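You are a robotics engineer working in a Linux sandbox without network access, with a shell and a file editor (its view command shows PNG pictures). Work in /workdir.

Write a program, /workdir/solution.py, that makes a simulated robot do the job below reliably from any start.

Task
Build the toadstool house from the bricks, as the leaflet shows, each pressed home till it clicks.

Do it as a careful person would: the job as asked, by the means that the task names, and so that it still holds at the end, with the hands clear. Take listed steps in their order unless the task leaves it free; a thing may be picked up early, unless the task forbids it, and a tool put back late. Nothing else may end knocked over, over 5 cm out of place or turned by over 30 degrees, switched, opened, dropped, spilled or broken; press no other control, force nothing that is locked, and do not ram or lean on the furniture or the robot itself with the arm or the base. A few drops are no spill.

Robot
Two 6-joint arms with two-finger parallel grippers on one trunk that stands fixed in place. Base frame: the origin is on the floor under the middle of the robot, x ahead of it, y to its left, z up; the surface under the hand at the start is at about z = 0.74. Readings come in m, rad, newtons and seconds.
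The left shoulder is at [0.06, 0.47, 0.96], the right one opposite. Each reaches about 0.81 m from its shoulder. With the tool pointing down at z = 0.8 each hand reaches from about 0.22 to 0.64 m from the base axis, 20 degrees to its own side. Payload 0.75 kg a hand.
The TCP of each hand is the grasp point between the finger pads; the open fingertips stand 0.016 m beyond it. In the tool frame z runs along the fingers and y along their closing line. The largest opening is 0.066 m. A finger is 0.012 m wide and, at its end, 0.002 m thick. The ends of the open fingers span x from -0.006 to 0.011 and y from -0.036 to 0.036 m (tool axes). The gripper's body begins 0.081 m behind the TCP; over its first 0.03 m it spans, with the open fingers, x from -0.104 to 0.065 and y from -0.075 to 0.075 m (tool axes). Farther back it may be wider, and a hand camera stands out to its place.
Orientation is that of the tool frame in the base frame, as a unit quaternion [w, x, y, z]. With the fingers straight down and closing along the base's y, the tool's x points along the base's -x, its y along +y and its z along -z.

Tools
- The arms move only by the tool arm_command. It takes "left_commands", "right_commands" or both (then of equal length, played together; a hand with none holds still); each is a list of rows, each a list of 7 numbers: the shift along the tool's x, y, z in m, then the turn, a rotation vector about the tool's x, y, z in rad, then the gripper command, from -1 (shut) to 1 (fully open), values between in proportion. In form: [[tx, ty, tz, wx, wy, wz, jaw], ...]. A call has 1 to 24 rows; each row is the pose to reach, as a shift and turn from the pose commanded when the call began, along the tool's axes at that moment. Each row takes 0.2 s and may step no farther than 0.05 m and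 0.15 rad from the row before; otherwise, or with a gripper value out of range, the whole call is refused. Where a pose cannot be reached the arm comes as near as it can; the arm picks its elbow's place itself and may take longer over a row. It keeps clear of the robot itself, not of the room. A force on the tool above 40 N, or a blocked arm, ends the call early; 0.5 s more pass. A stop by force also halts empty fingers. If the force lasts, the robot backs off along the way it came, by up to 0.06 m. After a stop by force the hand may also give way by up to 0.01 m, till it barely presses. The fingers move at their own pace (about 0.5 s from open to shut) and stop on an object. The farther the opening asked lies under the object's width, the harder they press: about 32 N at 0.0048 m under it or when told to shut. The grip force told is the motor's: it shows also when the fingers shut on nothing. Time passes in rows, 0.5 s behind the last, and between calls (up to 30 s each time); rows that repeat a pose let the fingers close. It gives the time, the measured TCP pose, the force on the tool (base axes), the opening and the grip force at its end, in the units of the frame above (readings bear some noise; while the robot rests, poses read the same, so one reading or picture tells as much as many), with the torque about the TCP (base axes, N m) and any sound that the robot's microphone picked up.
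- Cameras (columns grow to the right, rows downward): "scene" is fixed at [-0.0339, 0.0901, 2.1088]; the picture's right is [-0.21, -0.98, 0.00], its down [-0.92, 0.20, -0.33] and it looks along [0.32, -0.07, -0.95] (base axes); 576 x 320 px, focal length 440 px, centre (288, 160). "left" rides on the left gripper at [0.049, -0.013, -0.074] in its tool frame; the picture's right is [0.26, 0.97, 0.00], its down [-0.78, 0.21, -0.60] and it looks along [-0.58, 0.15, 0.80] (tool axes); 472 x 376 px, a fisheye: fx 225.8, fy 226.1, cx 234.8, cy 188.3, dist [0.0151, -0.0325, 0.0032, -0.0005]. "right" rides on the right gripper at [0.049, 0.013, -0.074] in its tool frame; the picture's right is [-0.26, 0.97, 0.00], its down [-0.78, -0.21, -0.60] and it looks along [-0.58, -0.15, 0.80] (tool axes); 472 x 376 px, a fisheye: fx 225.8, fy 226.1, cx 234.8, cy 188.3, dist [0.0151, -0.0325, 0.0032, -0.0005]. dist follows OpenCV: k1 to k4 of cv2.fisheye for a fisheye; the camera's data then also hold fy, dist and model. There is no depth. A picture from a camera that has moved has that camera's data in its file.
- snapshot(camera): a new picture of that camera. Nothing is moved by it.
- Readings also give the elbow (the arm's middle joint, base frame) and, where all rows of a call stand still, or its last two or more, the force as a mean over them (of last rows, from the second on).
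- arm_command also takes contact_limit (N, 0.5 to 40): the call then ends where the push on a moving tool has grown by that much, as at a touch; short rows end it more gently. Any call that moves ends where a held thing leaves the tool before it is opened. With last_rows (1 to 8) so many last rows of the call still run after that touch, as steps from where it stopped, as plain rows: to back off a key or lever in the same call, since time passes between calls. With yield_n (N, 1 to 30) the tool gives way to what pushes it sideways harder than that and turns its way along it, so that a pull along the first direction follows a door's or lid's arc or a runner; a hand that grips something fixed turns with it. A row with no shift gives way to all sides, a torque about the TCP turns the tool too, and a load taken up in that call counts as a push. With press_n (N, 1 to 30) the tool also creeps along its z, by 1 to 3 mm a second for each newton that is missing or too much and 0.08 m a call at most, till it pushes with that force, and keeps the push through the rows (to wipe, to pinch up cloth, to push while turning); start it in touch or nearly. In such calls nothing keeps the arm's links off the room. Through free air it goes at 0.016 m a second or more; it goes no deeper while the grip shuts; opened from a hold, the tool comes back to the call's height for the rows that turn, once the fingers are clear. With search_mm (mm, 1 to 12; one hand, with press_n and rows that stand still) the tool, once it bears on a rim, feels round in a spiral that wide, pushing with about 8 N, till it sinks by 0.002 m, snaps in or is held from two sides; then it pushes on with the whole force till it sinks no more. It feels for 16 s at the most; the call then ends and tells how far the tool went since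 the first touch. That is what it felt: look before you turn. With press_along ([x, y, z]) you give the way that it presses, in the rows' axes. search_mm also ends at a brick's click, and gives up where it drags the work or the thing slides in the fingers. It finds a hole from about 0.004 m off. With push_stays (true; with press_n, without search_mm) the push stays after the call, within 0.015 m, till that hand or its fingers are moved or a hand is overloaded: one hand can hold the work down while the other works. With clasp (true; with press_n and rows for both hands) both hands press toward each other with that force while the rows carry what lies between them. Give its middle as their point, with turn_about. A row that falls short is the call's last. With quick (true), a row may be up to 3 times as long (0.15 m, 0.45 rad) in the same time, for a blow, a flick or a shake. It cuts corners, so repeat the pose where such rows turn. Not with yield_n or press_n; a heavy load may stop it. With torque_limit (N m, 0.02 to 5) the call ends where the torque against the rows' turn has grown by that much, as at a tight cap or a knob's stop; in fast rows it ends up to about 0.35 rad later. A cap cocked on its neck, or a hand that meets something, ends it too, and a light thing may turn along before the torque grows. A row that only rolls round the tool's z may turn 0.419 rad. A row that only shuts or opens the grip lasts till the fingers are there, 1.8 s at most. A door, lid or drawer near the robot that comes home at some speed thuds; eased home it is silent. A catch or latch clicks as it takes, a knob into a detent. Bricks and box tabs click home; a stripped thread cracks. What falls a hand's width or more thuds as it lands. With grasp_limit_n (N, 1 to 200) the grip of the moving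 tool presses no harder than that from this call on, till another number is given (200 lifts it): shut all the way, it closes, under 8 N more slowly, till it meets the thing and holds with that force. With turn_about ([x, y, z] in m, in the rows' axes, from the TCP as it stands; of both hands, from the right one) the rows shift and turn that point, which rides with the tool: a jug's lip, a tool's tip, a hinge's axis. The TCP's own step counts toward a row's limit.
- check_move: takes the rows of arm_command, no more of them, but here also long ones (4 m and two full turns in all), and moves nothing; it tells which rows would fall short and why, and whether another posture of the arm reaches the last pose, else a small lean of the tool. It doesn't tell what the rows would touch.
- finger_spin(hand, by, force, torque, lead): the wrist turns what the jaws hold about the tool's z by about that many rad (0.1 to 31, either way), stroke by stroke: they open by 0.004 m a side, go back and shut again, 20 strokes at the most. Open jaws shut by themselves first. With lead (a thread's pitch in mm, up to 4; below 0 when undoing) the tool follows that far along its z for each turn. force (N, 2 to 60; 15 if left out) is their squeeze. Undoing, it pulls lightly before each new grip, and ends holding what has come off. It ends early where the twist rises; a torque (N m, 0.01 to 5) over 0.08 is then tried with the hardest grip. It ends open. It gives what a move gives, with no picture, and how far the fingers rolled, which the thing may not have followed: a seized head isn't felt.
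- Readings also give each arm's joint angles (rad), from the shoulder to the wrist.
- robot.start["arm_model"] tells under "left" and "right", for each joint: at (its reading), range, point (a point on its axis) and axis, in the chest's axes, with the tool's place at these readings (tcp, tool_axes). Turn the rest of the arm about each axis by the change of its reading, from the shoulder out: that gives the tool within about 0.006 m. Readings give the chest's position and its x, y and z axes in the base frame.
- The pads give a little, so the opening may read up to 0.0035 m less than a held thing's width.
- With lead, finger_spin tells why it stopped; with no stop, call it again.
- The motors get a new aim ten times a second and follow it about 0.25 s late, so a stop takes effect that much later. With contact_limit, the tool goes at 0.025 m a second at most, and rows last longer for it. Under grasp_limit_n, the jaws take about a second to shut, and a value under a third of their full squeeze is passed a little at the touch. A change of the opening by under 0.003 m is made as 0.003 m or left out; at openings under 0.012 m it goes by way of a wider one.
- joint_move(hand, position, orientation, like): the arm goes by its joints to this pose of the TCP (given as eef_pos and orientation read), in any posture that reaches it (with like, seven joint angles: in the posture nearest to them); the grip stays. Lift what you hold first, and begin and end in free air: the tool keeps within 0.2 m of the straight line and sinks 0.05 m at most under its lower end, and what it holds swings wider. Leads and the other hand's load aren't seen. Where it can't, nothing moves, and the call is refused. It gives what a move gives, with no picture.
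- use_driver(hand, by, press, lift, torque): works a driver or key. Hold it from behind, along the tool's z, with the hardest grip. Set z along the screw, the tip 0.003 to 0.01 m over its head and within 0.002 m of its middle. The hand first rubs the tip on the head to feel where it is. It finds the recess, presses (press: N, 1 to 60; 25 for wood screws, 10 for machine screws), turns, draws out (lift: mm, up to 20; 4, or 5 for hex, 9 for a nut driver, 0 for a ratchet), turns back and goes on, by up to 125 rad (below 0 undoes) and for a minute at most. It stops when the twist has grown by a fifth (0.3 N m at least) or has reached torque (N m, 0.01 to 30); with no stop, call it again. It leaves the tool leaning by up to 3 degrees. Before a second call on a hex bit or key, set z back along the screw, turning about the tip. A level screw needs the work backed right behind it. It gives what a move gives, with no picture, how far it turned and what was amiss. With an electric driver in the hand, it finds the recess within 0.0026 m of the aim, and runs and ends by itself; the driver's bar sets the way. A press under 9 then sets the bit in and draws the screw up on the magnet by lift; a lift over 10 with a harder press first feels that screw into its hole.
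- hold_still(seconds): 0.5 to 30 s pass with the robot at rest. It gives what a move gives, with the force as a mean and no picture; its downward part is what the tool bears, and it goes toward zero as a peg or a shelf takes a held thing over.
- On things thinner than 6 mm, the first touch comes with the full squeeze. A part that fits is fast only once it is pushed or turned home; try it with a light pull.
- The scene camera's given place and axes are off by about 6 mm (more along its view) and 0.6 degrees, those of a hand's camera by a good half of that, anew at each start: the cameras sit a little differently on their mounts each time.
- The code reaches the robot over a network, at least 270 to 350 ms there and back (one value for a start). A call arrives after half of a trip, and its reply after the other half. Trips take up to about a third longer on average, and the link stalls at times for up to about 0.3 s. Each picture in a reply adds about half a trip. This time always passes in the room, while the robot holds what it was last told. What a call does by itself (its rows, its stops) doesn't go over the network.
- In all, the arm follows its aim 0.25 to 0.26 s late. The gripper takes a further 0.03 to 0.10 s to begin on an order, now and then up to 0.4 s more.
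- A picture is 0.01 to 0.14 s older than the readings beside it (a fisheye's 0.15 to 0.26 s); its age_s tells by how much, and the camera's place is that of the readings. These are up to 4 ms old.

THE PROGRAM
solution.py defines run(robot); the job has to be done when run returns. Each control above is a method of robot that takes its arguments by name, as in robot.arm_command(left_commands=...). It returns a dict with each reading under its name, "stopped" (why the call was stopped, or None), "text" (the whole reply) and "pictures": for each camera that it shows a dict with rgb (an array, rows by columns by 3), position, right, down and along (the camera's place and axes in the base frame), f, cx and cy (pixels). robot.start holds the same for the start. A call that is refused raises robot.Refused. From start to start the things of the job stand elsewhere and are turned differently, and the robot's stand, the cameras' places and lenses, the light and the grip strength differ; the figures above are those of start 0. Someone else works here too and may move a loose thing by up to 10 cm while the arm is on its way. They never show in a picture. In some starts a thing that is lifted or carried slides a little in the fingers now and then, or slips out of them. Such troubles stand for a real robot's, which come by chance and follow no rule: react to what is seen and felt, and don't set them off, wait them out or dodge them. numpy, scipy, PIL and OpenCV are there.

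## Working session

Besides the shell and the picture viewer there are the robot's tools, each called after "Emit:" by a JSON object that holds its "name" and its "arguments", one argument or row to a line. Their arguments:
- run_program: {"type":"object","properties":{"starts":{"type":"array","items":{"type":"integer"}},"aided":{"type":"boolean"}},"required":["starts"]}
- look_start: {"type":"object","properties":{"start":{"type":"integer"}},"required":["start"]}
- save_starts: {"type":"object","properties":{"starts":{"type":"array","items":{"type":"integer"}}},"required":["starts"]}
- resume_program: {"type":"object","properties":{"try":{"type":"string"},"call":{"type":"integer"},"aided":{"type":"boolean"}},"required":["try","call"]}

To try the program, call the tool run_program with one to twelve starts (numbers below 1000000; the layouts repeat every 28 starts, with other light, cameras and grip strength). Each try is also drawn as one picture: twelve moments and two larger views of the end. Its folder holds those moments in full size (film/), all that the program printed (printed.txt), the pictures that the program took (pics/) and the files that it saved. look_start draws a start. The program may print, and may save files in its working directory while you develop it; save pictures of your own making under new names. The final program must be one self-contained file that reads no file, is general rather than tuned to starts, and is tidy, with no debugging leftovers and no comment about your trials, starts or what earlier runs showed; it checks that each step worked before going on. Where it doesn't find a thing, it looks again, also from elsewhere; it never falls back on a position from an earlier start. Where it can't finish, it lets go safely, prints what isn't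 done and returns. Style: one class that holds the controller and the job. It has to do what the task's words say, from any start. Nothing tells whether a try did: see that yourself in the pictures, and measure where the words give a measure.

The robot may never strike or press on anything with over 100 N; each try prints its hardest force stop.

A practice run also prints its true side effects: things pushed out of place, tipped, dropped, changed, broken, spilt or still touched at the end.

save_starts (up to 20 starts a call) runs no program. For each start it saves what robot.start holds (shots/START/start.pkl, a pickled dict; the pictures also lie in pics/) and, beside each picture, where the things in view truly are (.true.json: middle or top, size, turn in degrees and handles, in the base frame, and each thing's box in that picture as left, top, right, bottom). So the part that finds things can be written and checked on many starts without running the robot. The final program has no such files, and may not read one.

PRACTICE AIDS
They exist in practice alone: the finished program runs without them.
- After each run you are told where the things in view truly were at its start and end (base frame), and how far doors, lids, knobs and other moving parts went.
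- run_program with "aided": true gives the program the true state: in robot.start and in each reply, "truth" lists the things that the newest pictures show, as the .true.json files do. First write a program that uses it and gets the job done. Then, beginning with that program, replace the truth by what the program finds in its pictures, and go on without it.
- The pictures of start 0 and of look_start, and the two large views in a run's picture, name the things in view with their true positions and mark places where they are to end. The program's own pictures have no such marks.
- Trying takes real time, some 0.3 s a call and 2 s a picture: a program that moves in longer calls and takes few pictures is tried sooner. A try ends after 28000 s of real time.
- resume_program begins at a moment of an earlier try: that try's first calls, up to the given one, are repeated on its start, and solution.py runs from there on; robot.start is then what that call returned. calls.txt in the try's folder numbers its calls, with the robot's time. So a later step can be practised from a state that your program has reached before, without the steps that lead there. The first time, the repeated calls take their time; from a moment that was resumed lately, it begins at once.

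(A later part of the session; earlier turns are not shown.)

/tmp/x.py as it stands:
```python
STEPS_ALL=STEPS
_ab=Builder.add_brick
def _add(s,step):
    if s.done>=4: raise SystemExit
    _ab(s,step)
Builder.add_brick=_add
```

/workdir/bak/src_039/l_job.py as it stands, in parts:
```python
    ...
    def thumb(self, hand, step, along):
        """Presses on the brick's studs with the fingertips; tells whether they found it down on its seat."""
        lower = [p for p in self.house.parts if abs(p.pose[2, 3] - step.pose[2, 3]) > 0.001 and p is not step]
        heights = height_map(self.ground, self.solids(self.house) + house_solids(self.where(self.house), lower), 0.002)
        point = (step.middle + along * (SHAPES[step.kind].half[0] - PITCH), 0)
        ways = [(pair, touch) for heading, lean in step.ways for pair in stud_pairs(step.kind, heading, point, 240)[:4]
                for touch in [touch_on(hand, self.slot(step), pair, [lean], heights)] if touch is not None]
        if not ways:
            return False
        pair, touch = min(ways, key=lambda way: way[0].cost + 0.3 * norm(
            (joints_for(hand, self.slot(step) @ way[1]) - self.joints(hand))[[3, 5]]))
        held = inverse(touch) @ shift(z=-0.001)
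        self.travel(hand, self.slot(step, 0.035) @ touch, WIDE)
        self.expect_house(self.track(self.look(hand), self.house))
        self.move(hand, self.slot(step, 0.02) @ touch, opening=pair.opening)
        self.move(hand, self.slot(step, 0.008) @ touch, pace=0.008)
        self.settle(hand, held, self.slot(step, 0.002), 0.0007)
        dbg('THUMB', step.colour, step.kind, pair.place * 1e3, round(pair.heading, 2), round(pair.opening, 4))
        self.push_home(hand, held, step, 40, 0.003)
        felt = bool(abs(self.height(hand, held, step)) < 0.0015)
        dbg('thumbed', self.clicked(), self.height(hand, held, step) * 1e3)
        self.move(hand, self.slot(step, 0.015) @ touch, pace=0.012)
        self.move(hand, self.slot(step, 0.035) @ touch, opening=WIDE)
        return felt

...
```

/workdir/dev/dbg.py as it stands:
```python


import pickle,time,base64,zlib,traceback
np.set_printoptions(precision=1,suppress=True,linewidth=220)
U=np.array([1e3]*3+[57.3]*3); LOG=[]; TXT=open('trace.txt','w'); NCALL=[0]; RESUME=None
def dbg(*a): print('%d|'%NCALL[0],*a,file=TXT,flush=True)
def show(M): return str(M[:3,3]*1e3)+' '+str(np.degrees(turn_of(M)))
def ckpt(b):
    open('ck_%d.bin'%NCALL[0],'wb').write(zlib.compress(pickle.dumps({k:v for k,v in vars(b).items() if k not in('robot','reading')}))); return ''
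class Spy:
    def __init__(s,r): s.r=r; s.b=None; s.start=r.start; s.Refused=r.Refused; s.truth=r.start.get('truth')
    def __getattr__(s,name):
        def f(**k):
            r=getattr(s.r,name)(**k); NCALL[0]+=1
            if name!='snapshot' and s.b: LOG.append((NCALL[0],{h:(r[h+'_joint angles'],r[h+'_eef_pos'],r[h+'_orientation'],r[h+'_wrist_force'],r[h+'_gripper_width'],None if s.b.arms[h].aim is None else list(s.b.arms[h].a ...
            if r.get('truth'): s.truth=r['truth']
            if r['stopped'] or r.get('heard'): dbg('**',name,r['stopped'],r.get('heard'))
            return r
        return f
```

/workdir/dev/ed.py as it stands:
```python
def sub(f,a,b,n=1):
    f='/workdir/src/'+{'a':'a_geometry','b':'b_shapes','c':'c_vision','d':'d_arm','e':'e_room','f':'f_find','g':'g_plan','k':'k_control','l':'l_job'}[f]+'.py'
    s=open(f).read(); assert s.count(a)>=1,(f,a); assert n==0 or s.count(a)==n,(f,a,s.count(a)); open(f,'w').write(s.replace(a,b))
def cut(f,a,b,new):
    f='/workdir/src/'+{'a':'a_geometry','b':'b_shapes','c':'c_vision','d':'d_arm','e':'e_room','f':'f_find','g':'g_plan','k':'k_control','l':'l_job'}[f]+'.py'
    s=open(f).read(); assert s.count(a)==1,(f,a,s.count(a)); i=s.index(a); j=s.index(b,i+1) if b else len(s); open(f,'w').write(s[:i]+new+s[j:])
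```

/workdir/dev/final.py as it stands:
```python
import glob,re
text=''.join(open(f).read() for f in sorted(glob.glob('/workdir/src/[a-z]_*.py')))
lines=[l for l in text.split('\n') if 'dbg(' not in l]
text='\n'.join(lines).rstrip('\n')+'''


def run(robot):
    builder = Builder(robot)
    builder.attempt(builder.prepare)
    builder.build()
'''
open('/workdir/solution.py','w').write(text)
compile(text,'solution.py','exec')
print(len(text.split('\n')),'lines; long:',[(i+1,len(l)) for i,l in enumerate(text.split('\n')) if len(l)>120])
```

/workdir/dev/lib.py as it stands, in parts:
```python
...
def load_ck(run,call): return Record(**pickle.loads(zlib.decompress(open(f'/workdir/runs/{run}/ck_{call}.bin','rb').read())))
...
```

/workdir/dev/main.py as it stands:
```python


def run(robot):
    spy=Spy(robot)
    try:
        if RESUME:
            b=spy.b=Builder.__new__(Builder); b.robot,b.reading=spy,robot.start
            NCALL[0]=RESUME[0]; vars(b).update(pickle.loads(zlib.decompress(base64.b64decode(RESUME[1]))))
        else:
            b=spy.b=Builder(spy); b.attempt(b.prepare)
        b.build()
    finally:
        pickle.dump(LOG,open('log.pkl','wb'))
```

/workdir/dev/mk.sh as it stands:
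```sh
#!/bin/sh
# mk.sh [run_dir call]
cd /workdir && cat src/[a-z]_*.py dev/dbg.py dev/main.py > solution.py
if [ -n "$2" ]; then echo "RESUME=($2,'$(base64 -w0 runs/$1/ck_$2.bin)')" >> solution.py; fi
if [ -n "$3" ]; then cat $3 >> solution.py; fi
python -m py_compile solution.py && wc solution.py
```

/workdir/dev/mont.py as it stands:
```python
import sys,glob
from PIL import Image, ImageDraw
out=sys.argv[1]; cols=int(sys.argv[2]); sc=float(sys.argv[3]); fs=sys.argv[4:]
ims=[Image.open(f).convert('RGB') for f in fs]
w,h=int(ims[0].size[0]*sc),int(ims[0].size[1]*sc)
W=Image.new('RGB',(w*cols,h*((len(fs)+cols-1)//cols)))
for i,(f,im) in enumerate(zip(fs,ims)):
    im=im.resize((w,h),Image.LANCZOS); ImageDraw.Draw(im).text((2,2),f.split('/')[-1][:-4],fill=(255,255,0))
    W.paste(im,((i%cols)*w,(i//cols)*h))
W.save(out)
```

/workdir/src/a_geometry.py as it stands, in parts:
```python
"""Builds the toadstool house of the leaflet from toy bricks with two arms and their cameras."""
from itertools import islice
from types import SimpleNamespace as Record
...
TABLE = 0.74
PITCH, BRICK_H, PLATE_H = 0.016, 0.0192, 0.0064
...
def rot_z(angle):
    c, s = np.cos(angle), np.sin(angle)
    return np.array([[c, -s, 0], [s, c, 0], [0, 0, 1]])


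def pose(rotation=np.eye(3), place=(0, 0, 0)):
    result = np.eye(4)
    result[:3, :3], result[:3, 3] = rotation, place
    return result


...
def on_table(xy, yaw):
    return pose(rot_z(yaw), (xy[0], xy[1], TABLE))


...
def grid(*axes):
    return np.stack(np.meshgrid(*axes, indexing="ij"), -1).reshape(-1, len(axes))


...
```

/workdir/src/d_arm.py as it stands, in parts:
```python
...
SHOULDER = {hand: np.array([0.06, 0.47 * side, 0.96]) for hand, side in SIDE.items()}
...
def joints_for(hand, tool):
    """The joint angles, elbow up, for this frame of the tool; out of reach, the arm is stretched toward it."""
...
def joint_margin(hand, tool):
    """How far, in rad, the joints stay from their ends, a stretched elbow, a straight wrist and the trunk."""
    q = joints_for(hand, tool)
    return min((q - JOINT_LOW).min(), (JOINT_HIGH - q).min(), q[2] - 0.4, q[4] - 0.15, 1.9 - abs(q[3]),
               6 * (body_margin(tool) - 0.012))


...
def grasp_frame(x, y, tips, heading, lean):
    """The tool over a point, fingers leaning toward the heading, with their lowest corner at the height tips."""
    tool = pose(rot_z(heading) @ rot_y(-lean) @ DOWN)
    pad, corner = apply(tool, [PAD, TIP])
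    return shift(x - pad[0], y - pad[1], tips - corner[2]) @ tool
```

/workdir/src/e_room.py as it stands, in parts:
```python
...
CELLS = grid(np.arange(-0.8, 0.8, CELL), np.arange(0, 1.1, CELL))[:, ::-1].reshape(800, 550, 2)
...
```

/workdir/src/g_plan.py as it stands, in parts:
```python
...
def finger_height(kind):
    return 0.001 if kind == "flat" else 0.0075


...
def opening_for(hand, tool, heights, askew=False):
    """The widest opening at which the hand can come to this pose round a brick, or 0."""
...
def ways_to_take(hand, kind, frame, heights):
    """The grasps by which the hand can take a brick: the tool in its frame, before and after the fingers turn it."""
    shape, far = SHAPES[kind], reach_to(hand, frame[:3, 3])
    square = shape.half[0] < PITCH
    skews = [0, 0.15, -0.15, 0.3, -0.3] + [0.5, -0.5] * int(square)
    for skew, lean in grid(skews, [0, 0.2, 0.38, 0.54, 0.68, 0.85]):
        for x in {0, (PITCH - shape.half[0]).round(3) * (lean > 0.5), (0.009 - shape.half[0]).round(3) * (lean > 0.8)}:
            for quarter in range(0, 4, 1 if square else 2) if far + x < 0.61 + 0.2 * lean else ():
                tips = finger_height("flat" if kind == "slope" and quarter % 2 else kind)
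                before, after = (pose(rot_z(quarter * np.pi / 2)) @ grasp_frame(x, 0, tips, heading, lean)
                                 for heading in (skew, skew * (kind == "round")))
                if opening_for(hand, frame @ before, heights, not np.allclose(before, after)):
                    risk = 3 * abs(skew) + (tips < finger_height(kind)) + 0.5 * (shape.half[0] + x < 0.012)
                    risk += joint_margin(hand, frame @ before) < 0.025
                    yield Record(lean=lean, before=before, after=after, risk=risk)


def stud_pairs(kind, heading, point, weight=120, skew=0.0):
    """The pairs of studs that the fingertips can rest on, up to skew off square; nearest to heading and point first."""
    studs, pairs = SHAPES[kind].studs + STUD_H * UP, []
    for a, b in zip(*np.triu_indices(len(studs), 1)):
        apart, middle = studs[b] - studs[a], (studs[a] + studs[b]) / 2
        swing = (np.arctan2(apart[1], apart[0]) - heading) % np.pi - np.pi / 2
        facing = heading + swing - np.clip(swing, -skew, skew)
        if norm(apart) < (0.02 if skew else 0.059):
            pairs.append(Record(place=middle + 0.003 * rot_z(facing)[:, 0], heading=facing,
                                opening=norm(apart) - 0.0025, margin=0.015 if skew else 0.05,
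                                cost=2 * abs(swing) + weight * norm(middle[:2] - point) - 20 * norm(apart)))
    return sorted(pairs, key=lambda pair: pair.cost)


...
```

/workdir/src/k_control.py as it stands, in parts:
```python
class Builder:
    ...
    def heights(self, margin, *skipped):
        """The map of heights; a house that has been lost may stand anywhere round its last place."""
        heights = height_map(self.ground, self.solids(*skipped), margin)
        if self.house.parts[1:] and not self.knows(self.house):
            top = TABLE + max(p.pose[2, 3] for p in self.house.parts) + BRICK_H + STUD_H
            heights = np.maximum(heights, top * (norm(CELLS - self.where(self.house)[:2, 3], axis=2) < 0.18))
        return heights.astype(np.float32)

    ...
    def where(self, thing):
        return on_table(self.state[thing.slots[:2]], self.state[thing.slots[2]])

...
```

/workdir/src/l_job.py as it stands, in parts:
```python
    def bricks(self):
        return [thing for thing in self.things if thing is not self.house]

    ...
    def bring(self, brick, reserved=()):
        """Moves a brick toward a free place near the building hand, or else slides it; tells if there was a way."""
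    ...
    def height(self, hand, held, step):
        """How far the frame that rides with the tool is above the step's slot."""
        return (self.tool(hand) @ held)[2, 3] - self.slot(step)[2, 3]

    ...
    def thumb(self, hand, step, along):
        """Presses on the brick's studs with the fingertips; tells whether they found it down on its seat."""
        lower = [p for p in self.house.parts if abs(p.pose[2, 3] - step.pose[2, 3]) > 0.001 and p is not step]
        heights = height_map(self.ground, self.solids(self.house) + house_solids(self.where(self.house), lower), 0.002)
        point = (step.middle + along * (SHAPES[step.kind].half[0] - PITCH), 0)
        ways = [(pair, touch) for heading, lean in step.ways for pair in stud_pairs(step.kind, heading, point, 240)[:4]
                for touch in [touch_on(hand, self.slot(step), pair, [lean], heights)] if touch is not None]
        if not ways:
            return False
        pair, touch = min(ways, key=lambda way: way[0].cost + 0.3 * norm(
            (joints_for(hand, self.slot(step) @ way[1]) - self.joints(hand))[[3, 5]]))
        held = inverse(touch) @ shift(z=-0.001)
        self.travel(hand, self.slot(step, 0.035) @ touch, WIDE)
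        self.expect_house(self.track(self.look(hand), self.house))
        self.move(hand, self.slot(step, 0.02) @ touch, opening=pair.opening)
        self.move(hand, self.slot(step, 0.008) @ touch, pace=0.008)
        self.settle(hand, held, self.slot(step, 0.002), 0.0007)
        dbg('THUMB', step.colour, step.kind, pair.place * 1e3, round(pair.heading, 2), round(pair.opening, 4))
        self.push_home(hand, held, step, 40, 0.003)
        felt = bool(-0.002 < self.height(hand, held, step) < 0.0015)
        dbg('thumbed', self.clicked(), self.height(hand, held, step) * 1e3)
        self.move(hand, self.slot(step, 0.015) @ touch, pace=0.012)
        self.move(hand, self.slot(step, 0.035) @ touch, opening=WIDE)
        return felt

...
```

```bash
cd /workdir; cut -c1-190 runs/045_start108/trace.txt | head -24; ls runs/045_start108/pics | head; python dev/mont.py /tmp/m.png 3 1.0 $(ls runs/045_start108/pics/*.png | grep -v '/000_' | head -2)
```

```text
230| STEP 4 yellow 2x2 394.6 clicks 3 
230| BRING yellow 2x2 [763.5 206.6] drag
230| DRAG left [763.5 206.6] [624.9 264. ] 0.9375073417361365
232| examine yellow [763.5 206.6] [('2x2', 179, 0.65, 1.0)]
232| fuse yellow 2x2 chi 1.3 match 0.65 col 1.00 n 161
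232| examine white [811.1 119.7] [('slope', 12, 0.2, 0.37), ('2x2', -8, 0.12, 0.5)]
234| touch 0.0135 [-1.2  0.4  2.3  0.5  0.4  0. ] [-9.9, 3.3, 10.2]
235| slid [ 2.2 -0.4  6.5 -0.2 -0.9 -0.2] [-4.7, 1.5, 3.9]
238| untracked yellow 2x2 [627.7 263.5] match 0.01 col 0.00 n 174
238| examine yellow [627.7 263.5] [('2x2', -94, 0.02, 0.0)]
238| forget yellow 2x2
238| fuse red 2x2 chi 2.7 match 0.67 col 1.00 n 171
238| fuse red 2x2 chi 1.1 match 0.58 col 1.00 n 165
238| examine yellow [764.9 206.4] [('2x2', 153, 0.52, 0.99)]
238| fuse yellow 2x2 chi 0.1 match 0.52 col 0.99 n 167
238| after [ -9.9 -13.    0.    0.    0.  -32.3]
238| BRING yellow 2x2 [765.4 206.3] drag
238| MISHAP the yellow 2x2 can't be reached 
242| fuse orange round chi 0.6 match 0.60 col 1.00 n 110
242| fuse red 2x2 chi 2.2 match 0.59 col 1.00 n 173
242| BRING yellow 2x2 [765.5 206.3] drag
242| MISHAP the yellow 2x2 can't be reached 
246| fuse orange round chi 0.9 match 0.57 col 1.00 n 112
246| fuse red 2x2 chi 2.8 match 0.63 col 1.00 n 174
269_left.json
269_left.png
271_left.json
271_left.png
277_left.json
277_left.png
282_left.json
282_left.png
286_left.json
286_left.png
```

View /tmp/m.png

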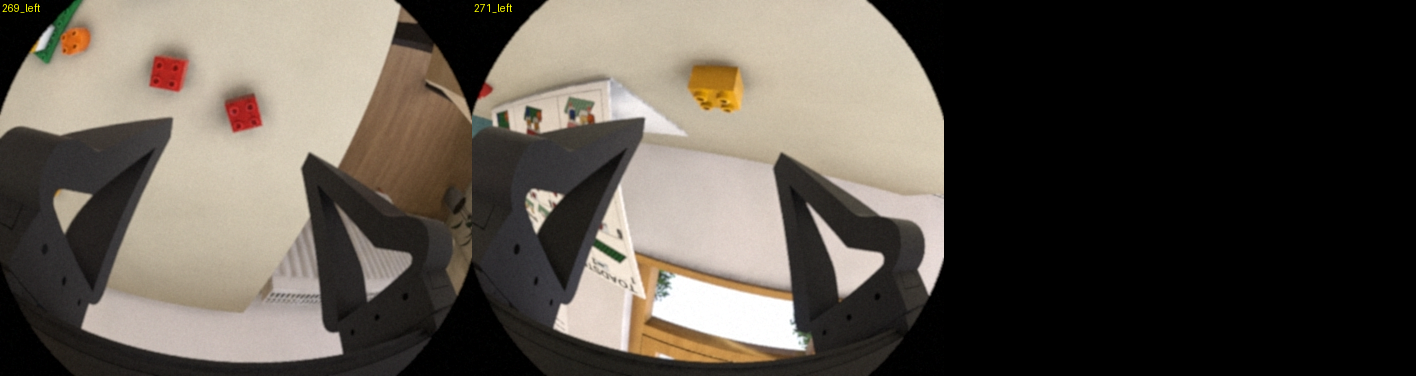

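```bash
cd /workdir; export OMP_NUM_THREADS=1 OPENBLAS_NUM_THREADS=1; cp bak/src_039/*.py src/; cat > /tmp/e5.py <<'E'
exec(open('/workdir/dev/ed.py').read())
sub('l','''felt = bool(abs(self.height(hand, held, step)) < 0.0015)''','''felt = bool(-0.002 < self.height(hand, held, step) < 0.0015)''')
cut('g','    for skew, lean in grid(skews','def stud_pairs','''    holds = [(lean, 0) for lean in (0, 0.2, 0.38, 0.54, 0.68, 0.85)] + [(0.85, 0.009 - shape.half[0])]
    holds += [(lean, PITCH - shape.half[0]) for lean in (0.54, 0.68, 0.85) if not square]
    holds += [(0.95, 0.005 - shape.half[0])] * int(far > 0.735)
    for skew, (lean, x) in product(skews, holds):
        for quarter in range(0, 4, 1 if square else 2) if far + x < 0.61 + 0.2 * lean else ():
            tips = finger_height("flat" if kind == "slope" and quarter % 2 else kind)
            before, after = (pose(rot_z(quarter * np.pi / 2)) @ grasp_frame(x, 0, tips, heading, lean)
                             for heading in (skew, skew * (kind == "round")))
            if opening_for(hand, frame @ before, heights, not np.allclose(before, after)):
                risk = 3 * abs(skew) + (tips < finger_height(kind)) + 0.5 * (shape.half[0] + x < 0.012)
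                risk += (joint_margin(hand, frame @ before) < 0.025) + 2 * (lean > 0.9)
                yield Record(lean=lean, before=before, after=after, risk=risk)


''')
sub('a','import islice','import islice, product')
E
python /tmp/e5.py; cat > /tmp/r3.py <<'E'
exec(open('/workdir/dev/lib.py').read())
U=np.array([1e3]*3+[57.3]*3)
def dbg(*a): print(*a)
class B(Builder):
    def pick(s,hand,t,before,after): print(hand,before[:3,3]*1e3, joints_for(hand,s.where(t)@before).round(2).tolist(),joint_margin(hand,s.where(t)@before))
b=B.__new__(B); vars(b).update(vars(load_ck("043_start108",230)))
y=[t for t in b.bricks() if t.parts[0].colour=='yellow'][0]; print([(g.lean,g.risk) for g in ways_to_take('left','2x2',b.where(y),b.heights(0.004,y))]); print(b.bring(y))
flat=np.full(CELLS.shape[:2],TABLE,np.float32)
for yaw in (0,0.13,0.26,0.39,0.52,0.65,0.78):
    print(yaw,max(r for r in np.arange(0.70,0.77,0.002) if any(ways_to_take('left','2x2',on_table(SHOULDER['left'][:2]+(r,0),yaw),flat))).round(3))
E
python /tmp/r3.py
```

```text
[(0.95, np.float64(4.4)), (0.95, np.float64(5.0))]
BRING yellow 2x2 [763.5 206.6] left 0.95 4.4 [528. 532.] 5.27
left [-18.3   2.3  24.1] [-0.4, 1.22, 0.8, 0.66, 0.23, -0.75] 0.006386791418277804
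True
0 0.754
0.13 0.754
0.26 0.754
0.39 0.752
0.52 0.752
0.65 0.75
0.78 0.742
```

```bash
cd /workdir; dev/mk.sh 043_start108 230 /tmp/x.py
```

```text
  1961  12675 278604 solution.py
```

Emit:
{"name": "resume_program", "arguments": {
  "try": "043_start108",
  "call": 230
}}

```text
start 108: the program ran to its end; ended at 455 s after 36 calls; force stops 0; side effects: none; picture: runs/046_start108/film.png
truly, at the start (base frame, m): green base plate middle [0.561, 0.038, 0.745], turned -90.0 degrees; white two-by-two brick middle [0.4, -0.076, 0.752], turned -12.0 degrees; white two-by-two brick middle [0.618, -0.069, 0.752], turned 169.0 degrees; yellow two-by-two brick middle [0.468, -0.059, 0.752], turned 86.0 degrees; yellow two-by-two brick middle [0.672, 0.158, 0.752], turned 94.0 degrees; white two-by-six arch brick middle [0.564, -0.188, 0.752], turned 169.0 degrees; red two-by-four brick middle [0.409, 0.222, 0.752], turned -138.0 degrees; red two-by-four brick middle [0.509, -0.281, 0.752], turned 112.0 degrees; white two-by-two brick middle [0.586, -0.306, 0.752], turned -69.0 degrees; red two-by-two brick middle [0.577, 0.392, 0.752], turned -92.0 degrees; red two-by-two sloped brick middle [0.481, 0.198, 0.752], turned 117.0 degrees; red two-by-two sloped brick middle [0.452, 0.02, 0.752], turned -151.0 degrees; red two-by-two brick middle [0.737, 0.328, 0.752], turned 103.0 degrees; red two-by-two sloped brick middle [0.711, -0.136, 0.752], turned -35.0 degrees; white two-by-two sloped brick middle [0.416, 0.092, 0.752], turned -174.0 degrees; red two-by-four building plate middle [0.377, 0.003, 0.745], turned -160.0 degrees
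truly, at the end (base frame, m): green base plate middle [0.499, 0.187, 0.745], turned -120.0 degrees; white two-by-two brick middle [0.529, 0.207, 0.758], turned 150.0 degrees; white two-by-two brick middle [0.497, 0.151, 0.758], turned 150.0 degrees; yellow two-by-two brick middle [0.529, 0.207, 0.777], turned -120.0 degrees; yellow two-by-two brick middle [0.497, 0.151, 0.777], turned -120.0 degrees; white two-by-six arch brick middle [0.564, -0.188, 0.752], turned 169.0 degrees; red two-by-four brick middle [0.409, 0.222, 0.752], turned -138.0 degrees; red two-by-four brick middle [0.509, -0.281, 0.752], turned 112.0 degrees; white two-by-two brick middle [0.586, -0.306, 0.752], turned -69.0 degrees; red two-by-two brick middle [0.577, 0.392, 0.752], turned -92.0 degrees; red two-by-two sloped brick middle [0.398, 0.311, 0.752], turned -177.0 degrees; red two-by-two sloped brick middle [0.452, 0.02, 0.752], turned -151.0 degrees; red two-by-two brick middle [0.603, 0.475, 0.752], turned 120.0 degrees; red two-by-two sloped brick middle [0.711, -0.136, 0.752], turned -35.0 degrees; white two-by-two sloped brick middle [0.416, 0.092, 0.752], turned -174.0 degrees; red two-by-four building plate middle [0.377, 0.003, 0.745], turned -160.0 degrees
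```

```bash
cd /workdir; export OMP_NUM_THREADS=1 OPENBLAS_NUM_THREADS=1; grep -v 'fuse\|settle' runs/046_start108/trace.txt | cut -c1-150 | head -16; (timeout 560 python dev/p1.py $(seq 0 13) > /tmp/pa.txt 2>&1 &  timeout 560 python dev/p1.py $(seq 14 27) > /tmp/pb.txt 2>&1; wait); cat /tmp/pa.txt /tmp/pb.txt | cut -c1-110
```

```text
230| STEP 4 yellow 2x2 394.6 clicks 3 
230| BRING yellow 2x2 [763.5 206.6] left 0.95 4.4 [528. 532.] 5.27
232| examine yellow [763.5 206.6] [('2x2', 166, 0.57, 0.98)]
232| BRING yellow 2x2 [764.8 207.4] left 0.95 5.0 [528. 532.] 5.87
233| CLIPPED time_s: 400.2
left_eef_pos: [0.7177, 0.2231, 0.7892]
left_orientation: [0.438, 0.13, 0.886, -0.082]
left_wrist_force: [-0.8, -0.1, -3.7]
left_moment: [0.03, 0.04, 0.01]
left_gripper_width: 0.0656
left_finger_force: 0.1
left_joint angles: [0.368, 1.023, 0.0, 1.096, -0.286, 0.105, 0.346]
left_elbow: [0.3282, 0.3671, 1.066]
left hand out of reach, approached as far as the arm can: row 2 (row 2: the a
237| pick [ 0.2  1.1 -0.6 -0.2  0.3  0.2] [np.float64(0.0055), np.float64(-0.0002)]
238| gripped 30.900000000000002
0 ok right [ 420. -120.] r 0.50 relay/drag/slide [11, 0, 1] skew 0 0.14 t 5
1 ok right [420. -80.] r 0.53 relay/drag/slide [10, 0, 1] skew 1 0.04 t 6
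2 ok left [440. 100.] r 0.53 relay/drag/slide [9, 0, 1] skew 1 0.11 t 4
3 ok left [400. 100.] r 0.50 relay/drag/slide [8, 0, 1] skew 0 0.13 t 4
4 ok left [420. 140.] r 0.49 relay/drag/slide [7, 0, 1] skew 0 0.12 t 4
5 ok left [414.  56.] r 0.54 relay/drag/slide [9, 0, 0] skew 0 0.00 t 5
6 ok left [400. 120.] r 0.49 relay/drag/slide [10, 0, 1] skew 0 0.17 t 5
7 ok left [460. 120.] r 0.53 relay/drag/slide [9, 0, 1] skew 1 0.05 t 4
8 ok left [400.  80.] r 0.52 relay/drag/slide [8, 0, 1] skew 0 0.12 t 10
9 ok left [420.  80.] r 0.53 relay/drag/slide [10, 0, 1] skew 0 0.04 t 4
10 ok left [397. 103.] r 0.50 relay/drag/slide [10, 0, 0] skew 0 0.00 t 5
11 ok left [500. 240.] r 0.50 relay/drag/slide [8, 0, 1] skew 0 0.21 t 4
12 ok left [440. 160.] r 0.49 relay/drag/slide [13, 0, 1] skew 0 0.16 t 5
13 ok left [480. 200.] r 0.50 relay/drag/slide [7, 0, 1] skew 0 0.15 t 4
14 ok left [460. 120.] r 0.53 relay/drag/slide [10, 0, 1] skew 0 0.09 t 4
15 ok left [440. 120.] r 0.52 relay/drag/slide [9, 0, 1] skew 0 0.12 t 4
16 ok left [400.  60.] r 0.53 relay/drag/slide [9, 0, 1] skew 0 0.20 t 5
17 ok left [400.  60.] r 0.53 relay/drag/slide [10, 0, 1] skew 0 0.14 t 9
18 ok right [ 520. -220.] r 0.52 relay/drag/slide [16, 1, 1] skew 1 0.14 t 13
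19 ok right [ 420. -120.] r 0.50 relay/drag/slide [12, 0, 1] skew 1 0.07 t 4
20 ok left [396. 280.] r 0.39 relay/drag/slide [12, 0, 0] skew 0 0.00 t 5
21 ok left [580. 360.] r 0.53 relay/drag/slide [9, 0, 1] skew 0 0.25 t 4
22 ok left [420.  80.] r 0.53 relay/drag/slide [10, 0, 1] skew 0 0.11 t 5
23 ok left [440. 140.] r 0.50 relay/drag/slide [5, 0, 1] skew 0 0.21 t 3
24 ok left [500. 200.] r 0.52 relay/drag/slide [12, 0, 1] skew 2 0.17 t 17
25 ok right [ 500. -220.] r 0.51 relay/drag/slide [10, 0, 1] skew 0 0.15 t 4
26 ok left [435.  72.] r 0.55 relay/drag/slide [9, 1, 0] skew 0 0.00 t 4
27 ok left [400.  60.] r 0.53 relay/drag/slide [7, 0, 1] skew 0 0.12 t 7
```

```bash
cd /workdir; python dev/final.py; python dev/lint.py | grep -v 'undefined top'; cp -r src bak/src_040; cp solution.py bak/final_040.py; diff bak/final_038.py solution.py | grep '^>' | cut -c1-125; md5sum solution.py
```

```text
1896 lines; long: []
unused top {'run'}
unused methods ['__init__']
fields never read set()
> from itertools import islice, product
> WIDE, TOUCH, FORCE_LIMIT = 0.066, 8, 36
>     holds = [(lean, 0) for lean in (0, 0.2, 0.38, 0.54, 0.68, 0.85)] + [(0.85, 0.009 - shape.half[0])]
>     holds += [(lean, PITCH - shape.half[0]) for lean in (0.54, 0.68, 0.85) if not square]
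>     holds += [(0.95, 0.005 - shape.half[0])] * int(far > 0.735)
>     for skew, (lean, x) in product(skews, holds):
>         for quarter in range(0, 4, 1 if square else 2) if far + x < 0.61 + 0.2 * lean else ():
>             tips = finger_height("flat" if kind == "slope" and quarter % 2 else kind)
>             before, after = (pose(rot_z(quarter * np.pi / 2)) @ grasp_frame(x, 0, tips, heading, lean)
>                              for heading in (skew, skew * (kind == "round")))
>             if opening_for(hand, frame @ before, heights, not np.allclose(before, after)):
>                 risk = 3 * abs(skew) + (tips < finger_height(kind)) + 0.5 * (shape.half[0] + x < 0.012)
>                 risk += (joint_margin(hand, frame @ before) < 0.025) + 2 * (lean > 0.9)
>                 yield Record(lean=lean, before=before, after=after, risk=risk)
>         if len(targets) == 1 and abs(sunk) > 0.015 and not push and self.reading[hand + "_wrist_force"][2] < TOUCH:
>         """Takes the tool to the target's height within the slack, or to a touch above it; tells if it is near."""
>             if self.reading[hand + "_wrist_force"][2] > TOUCH:
>                 self.rest(hand, self.arms[hand].opening)
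>                 break
>         felt = bool(-0.002 < self.height(hand, held, step) < 0.0015)
dd245082506231ca14c2ad955220a6ea  solution.py
```

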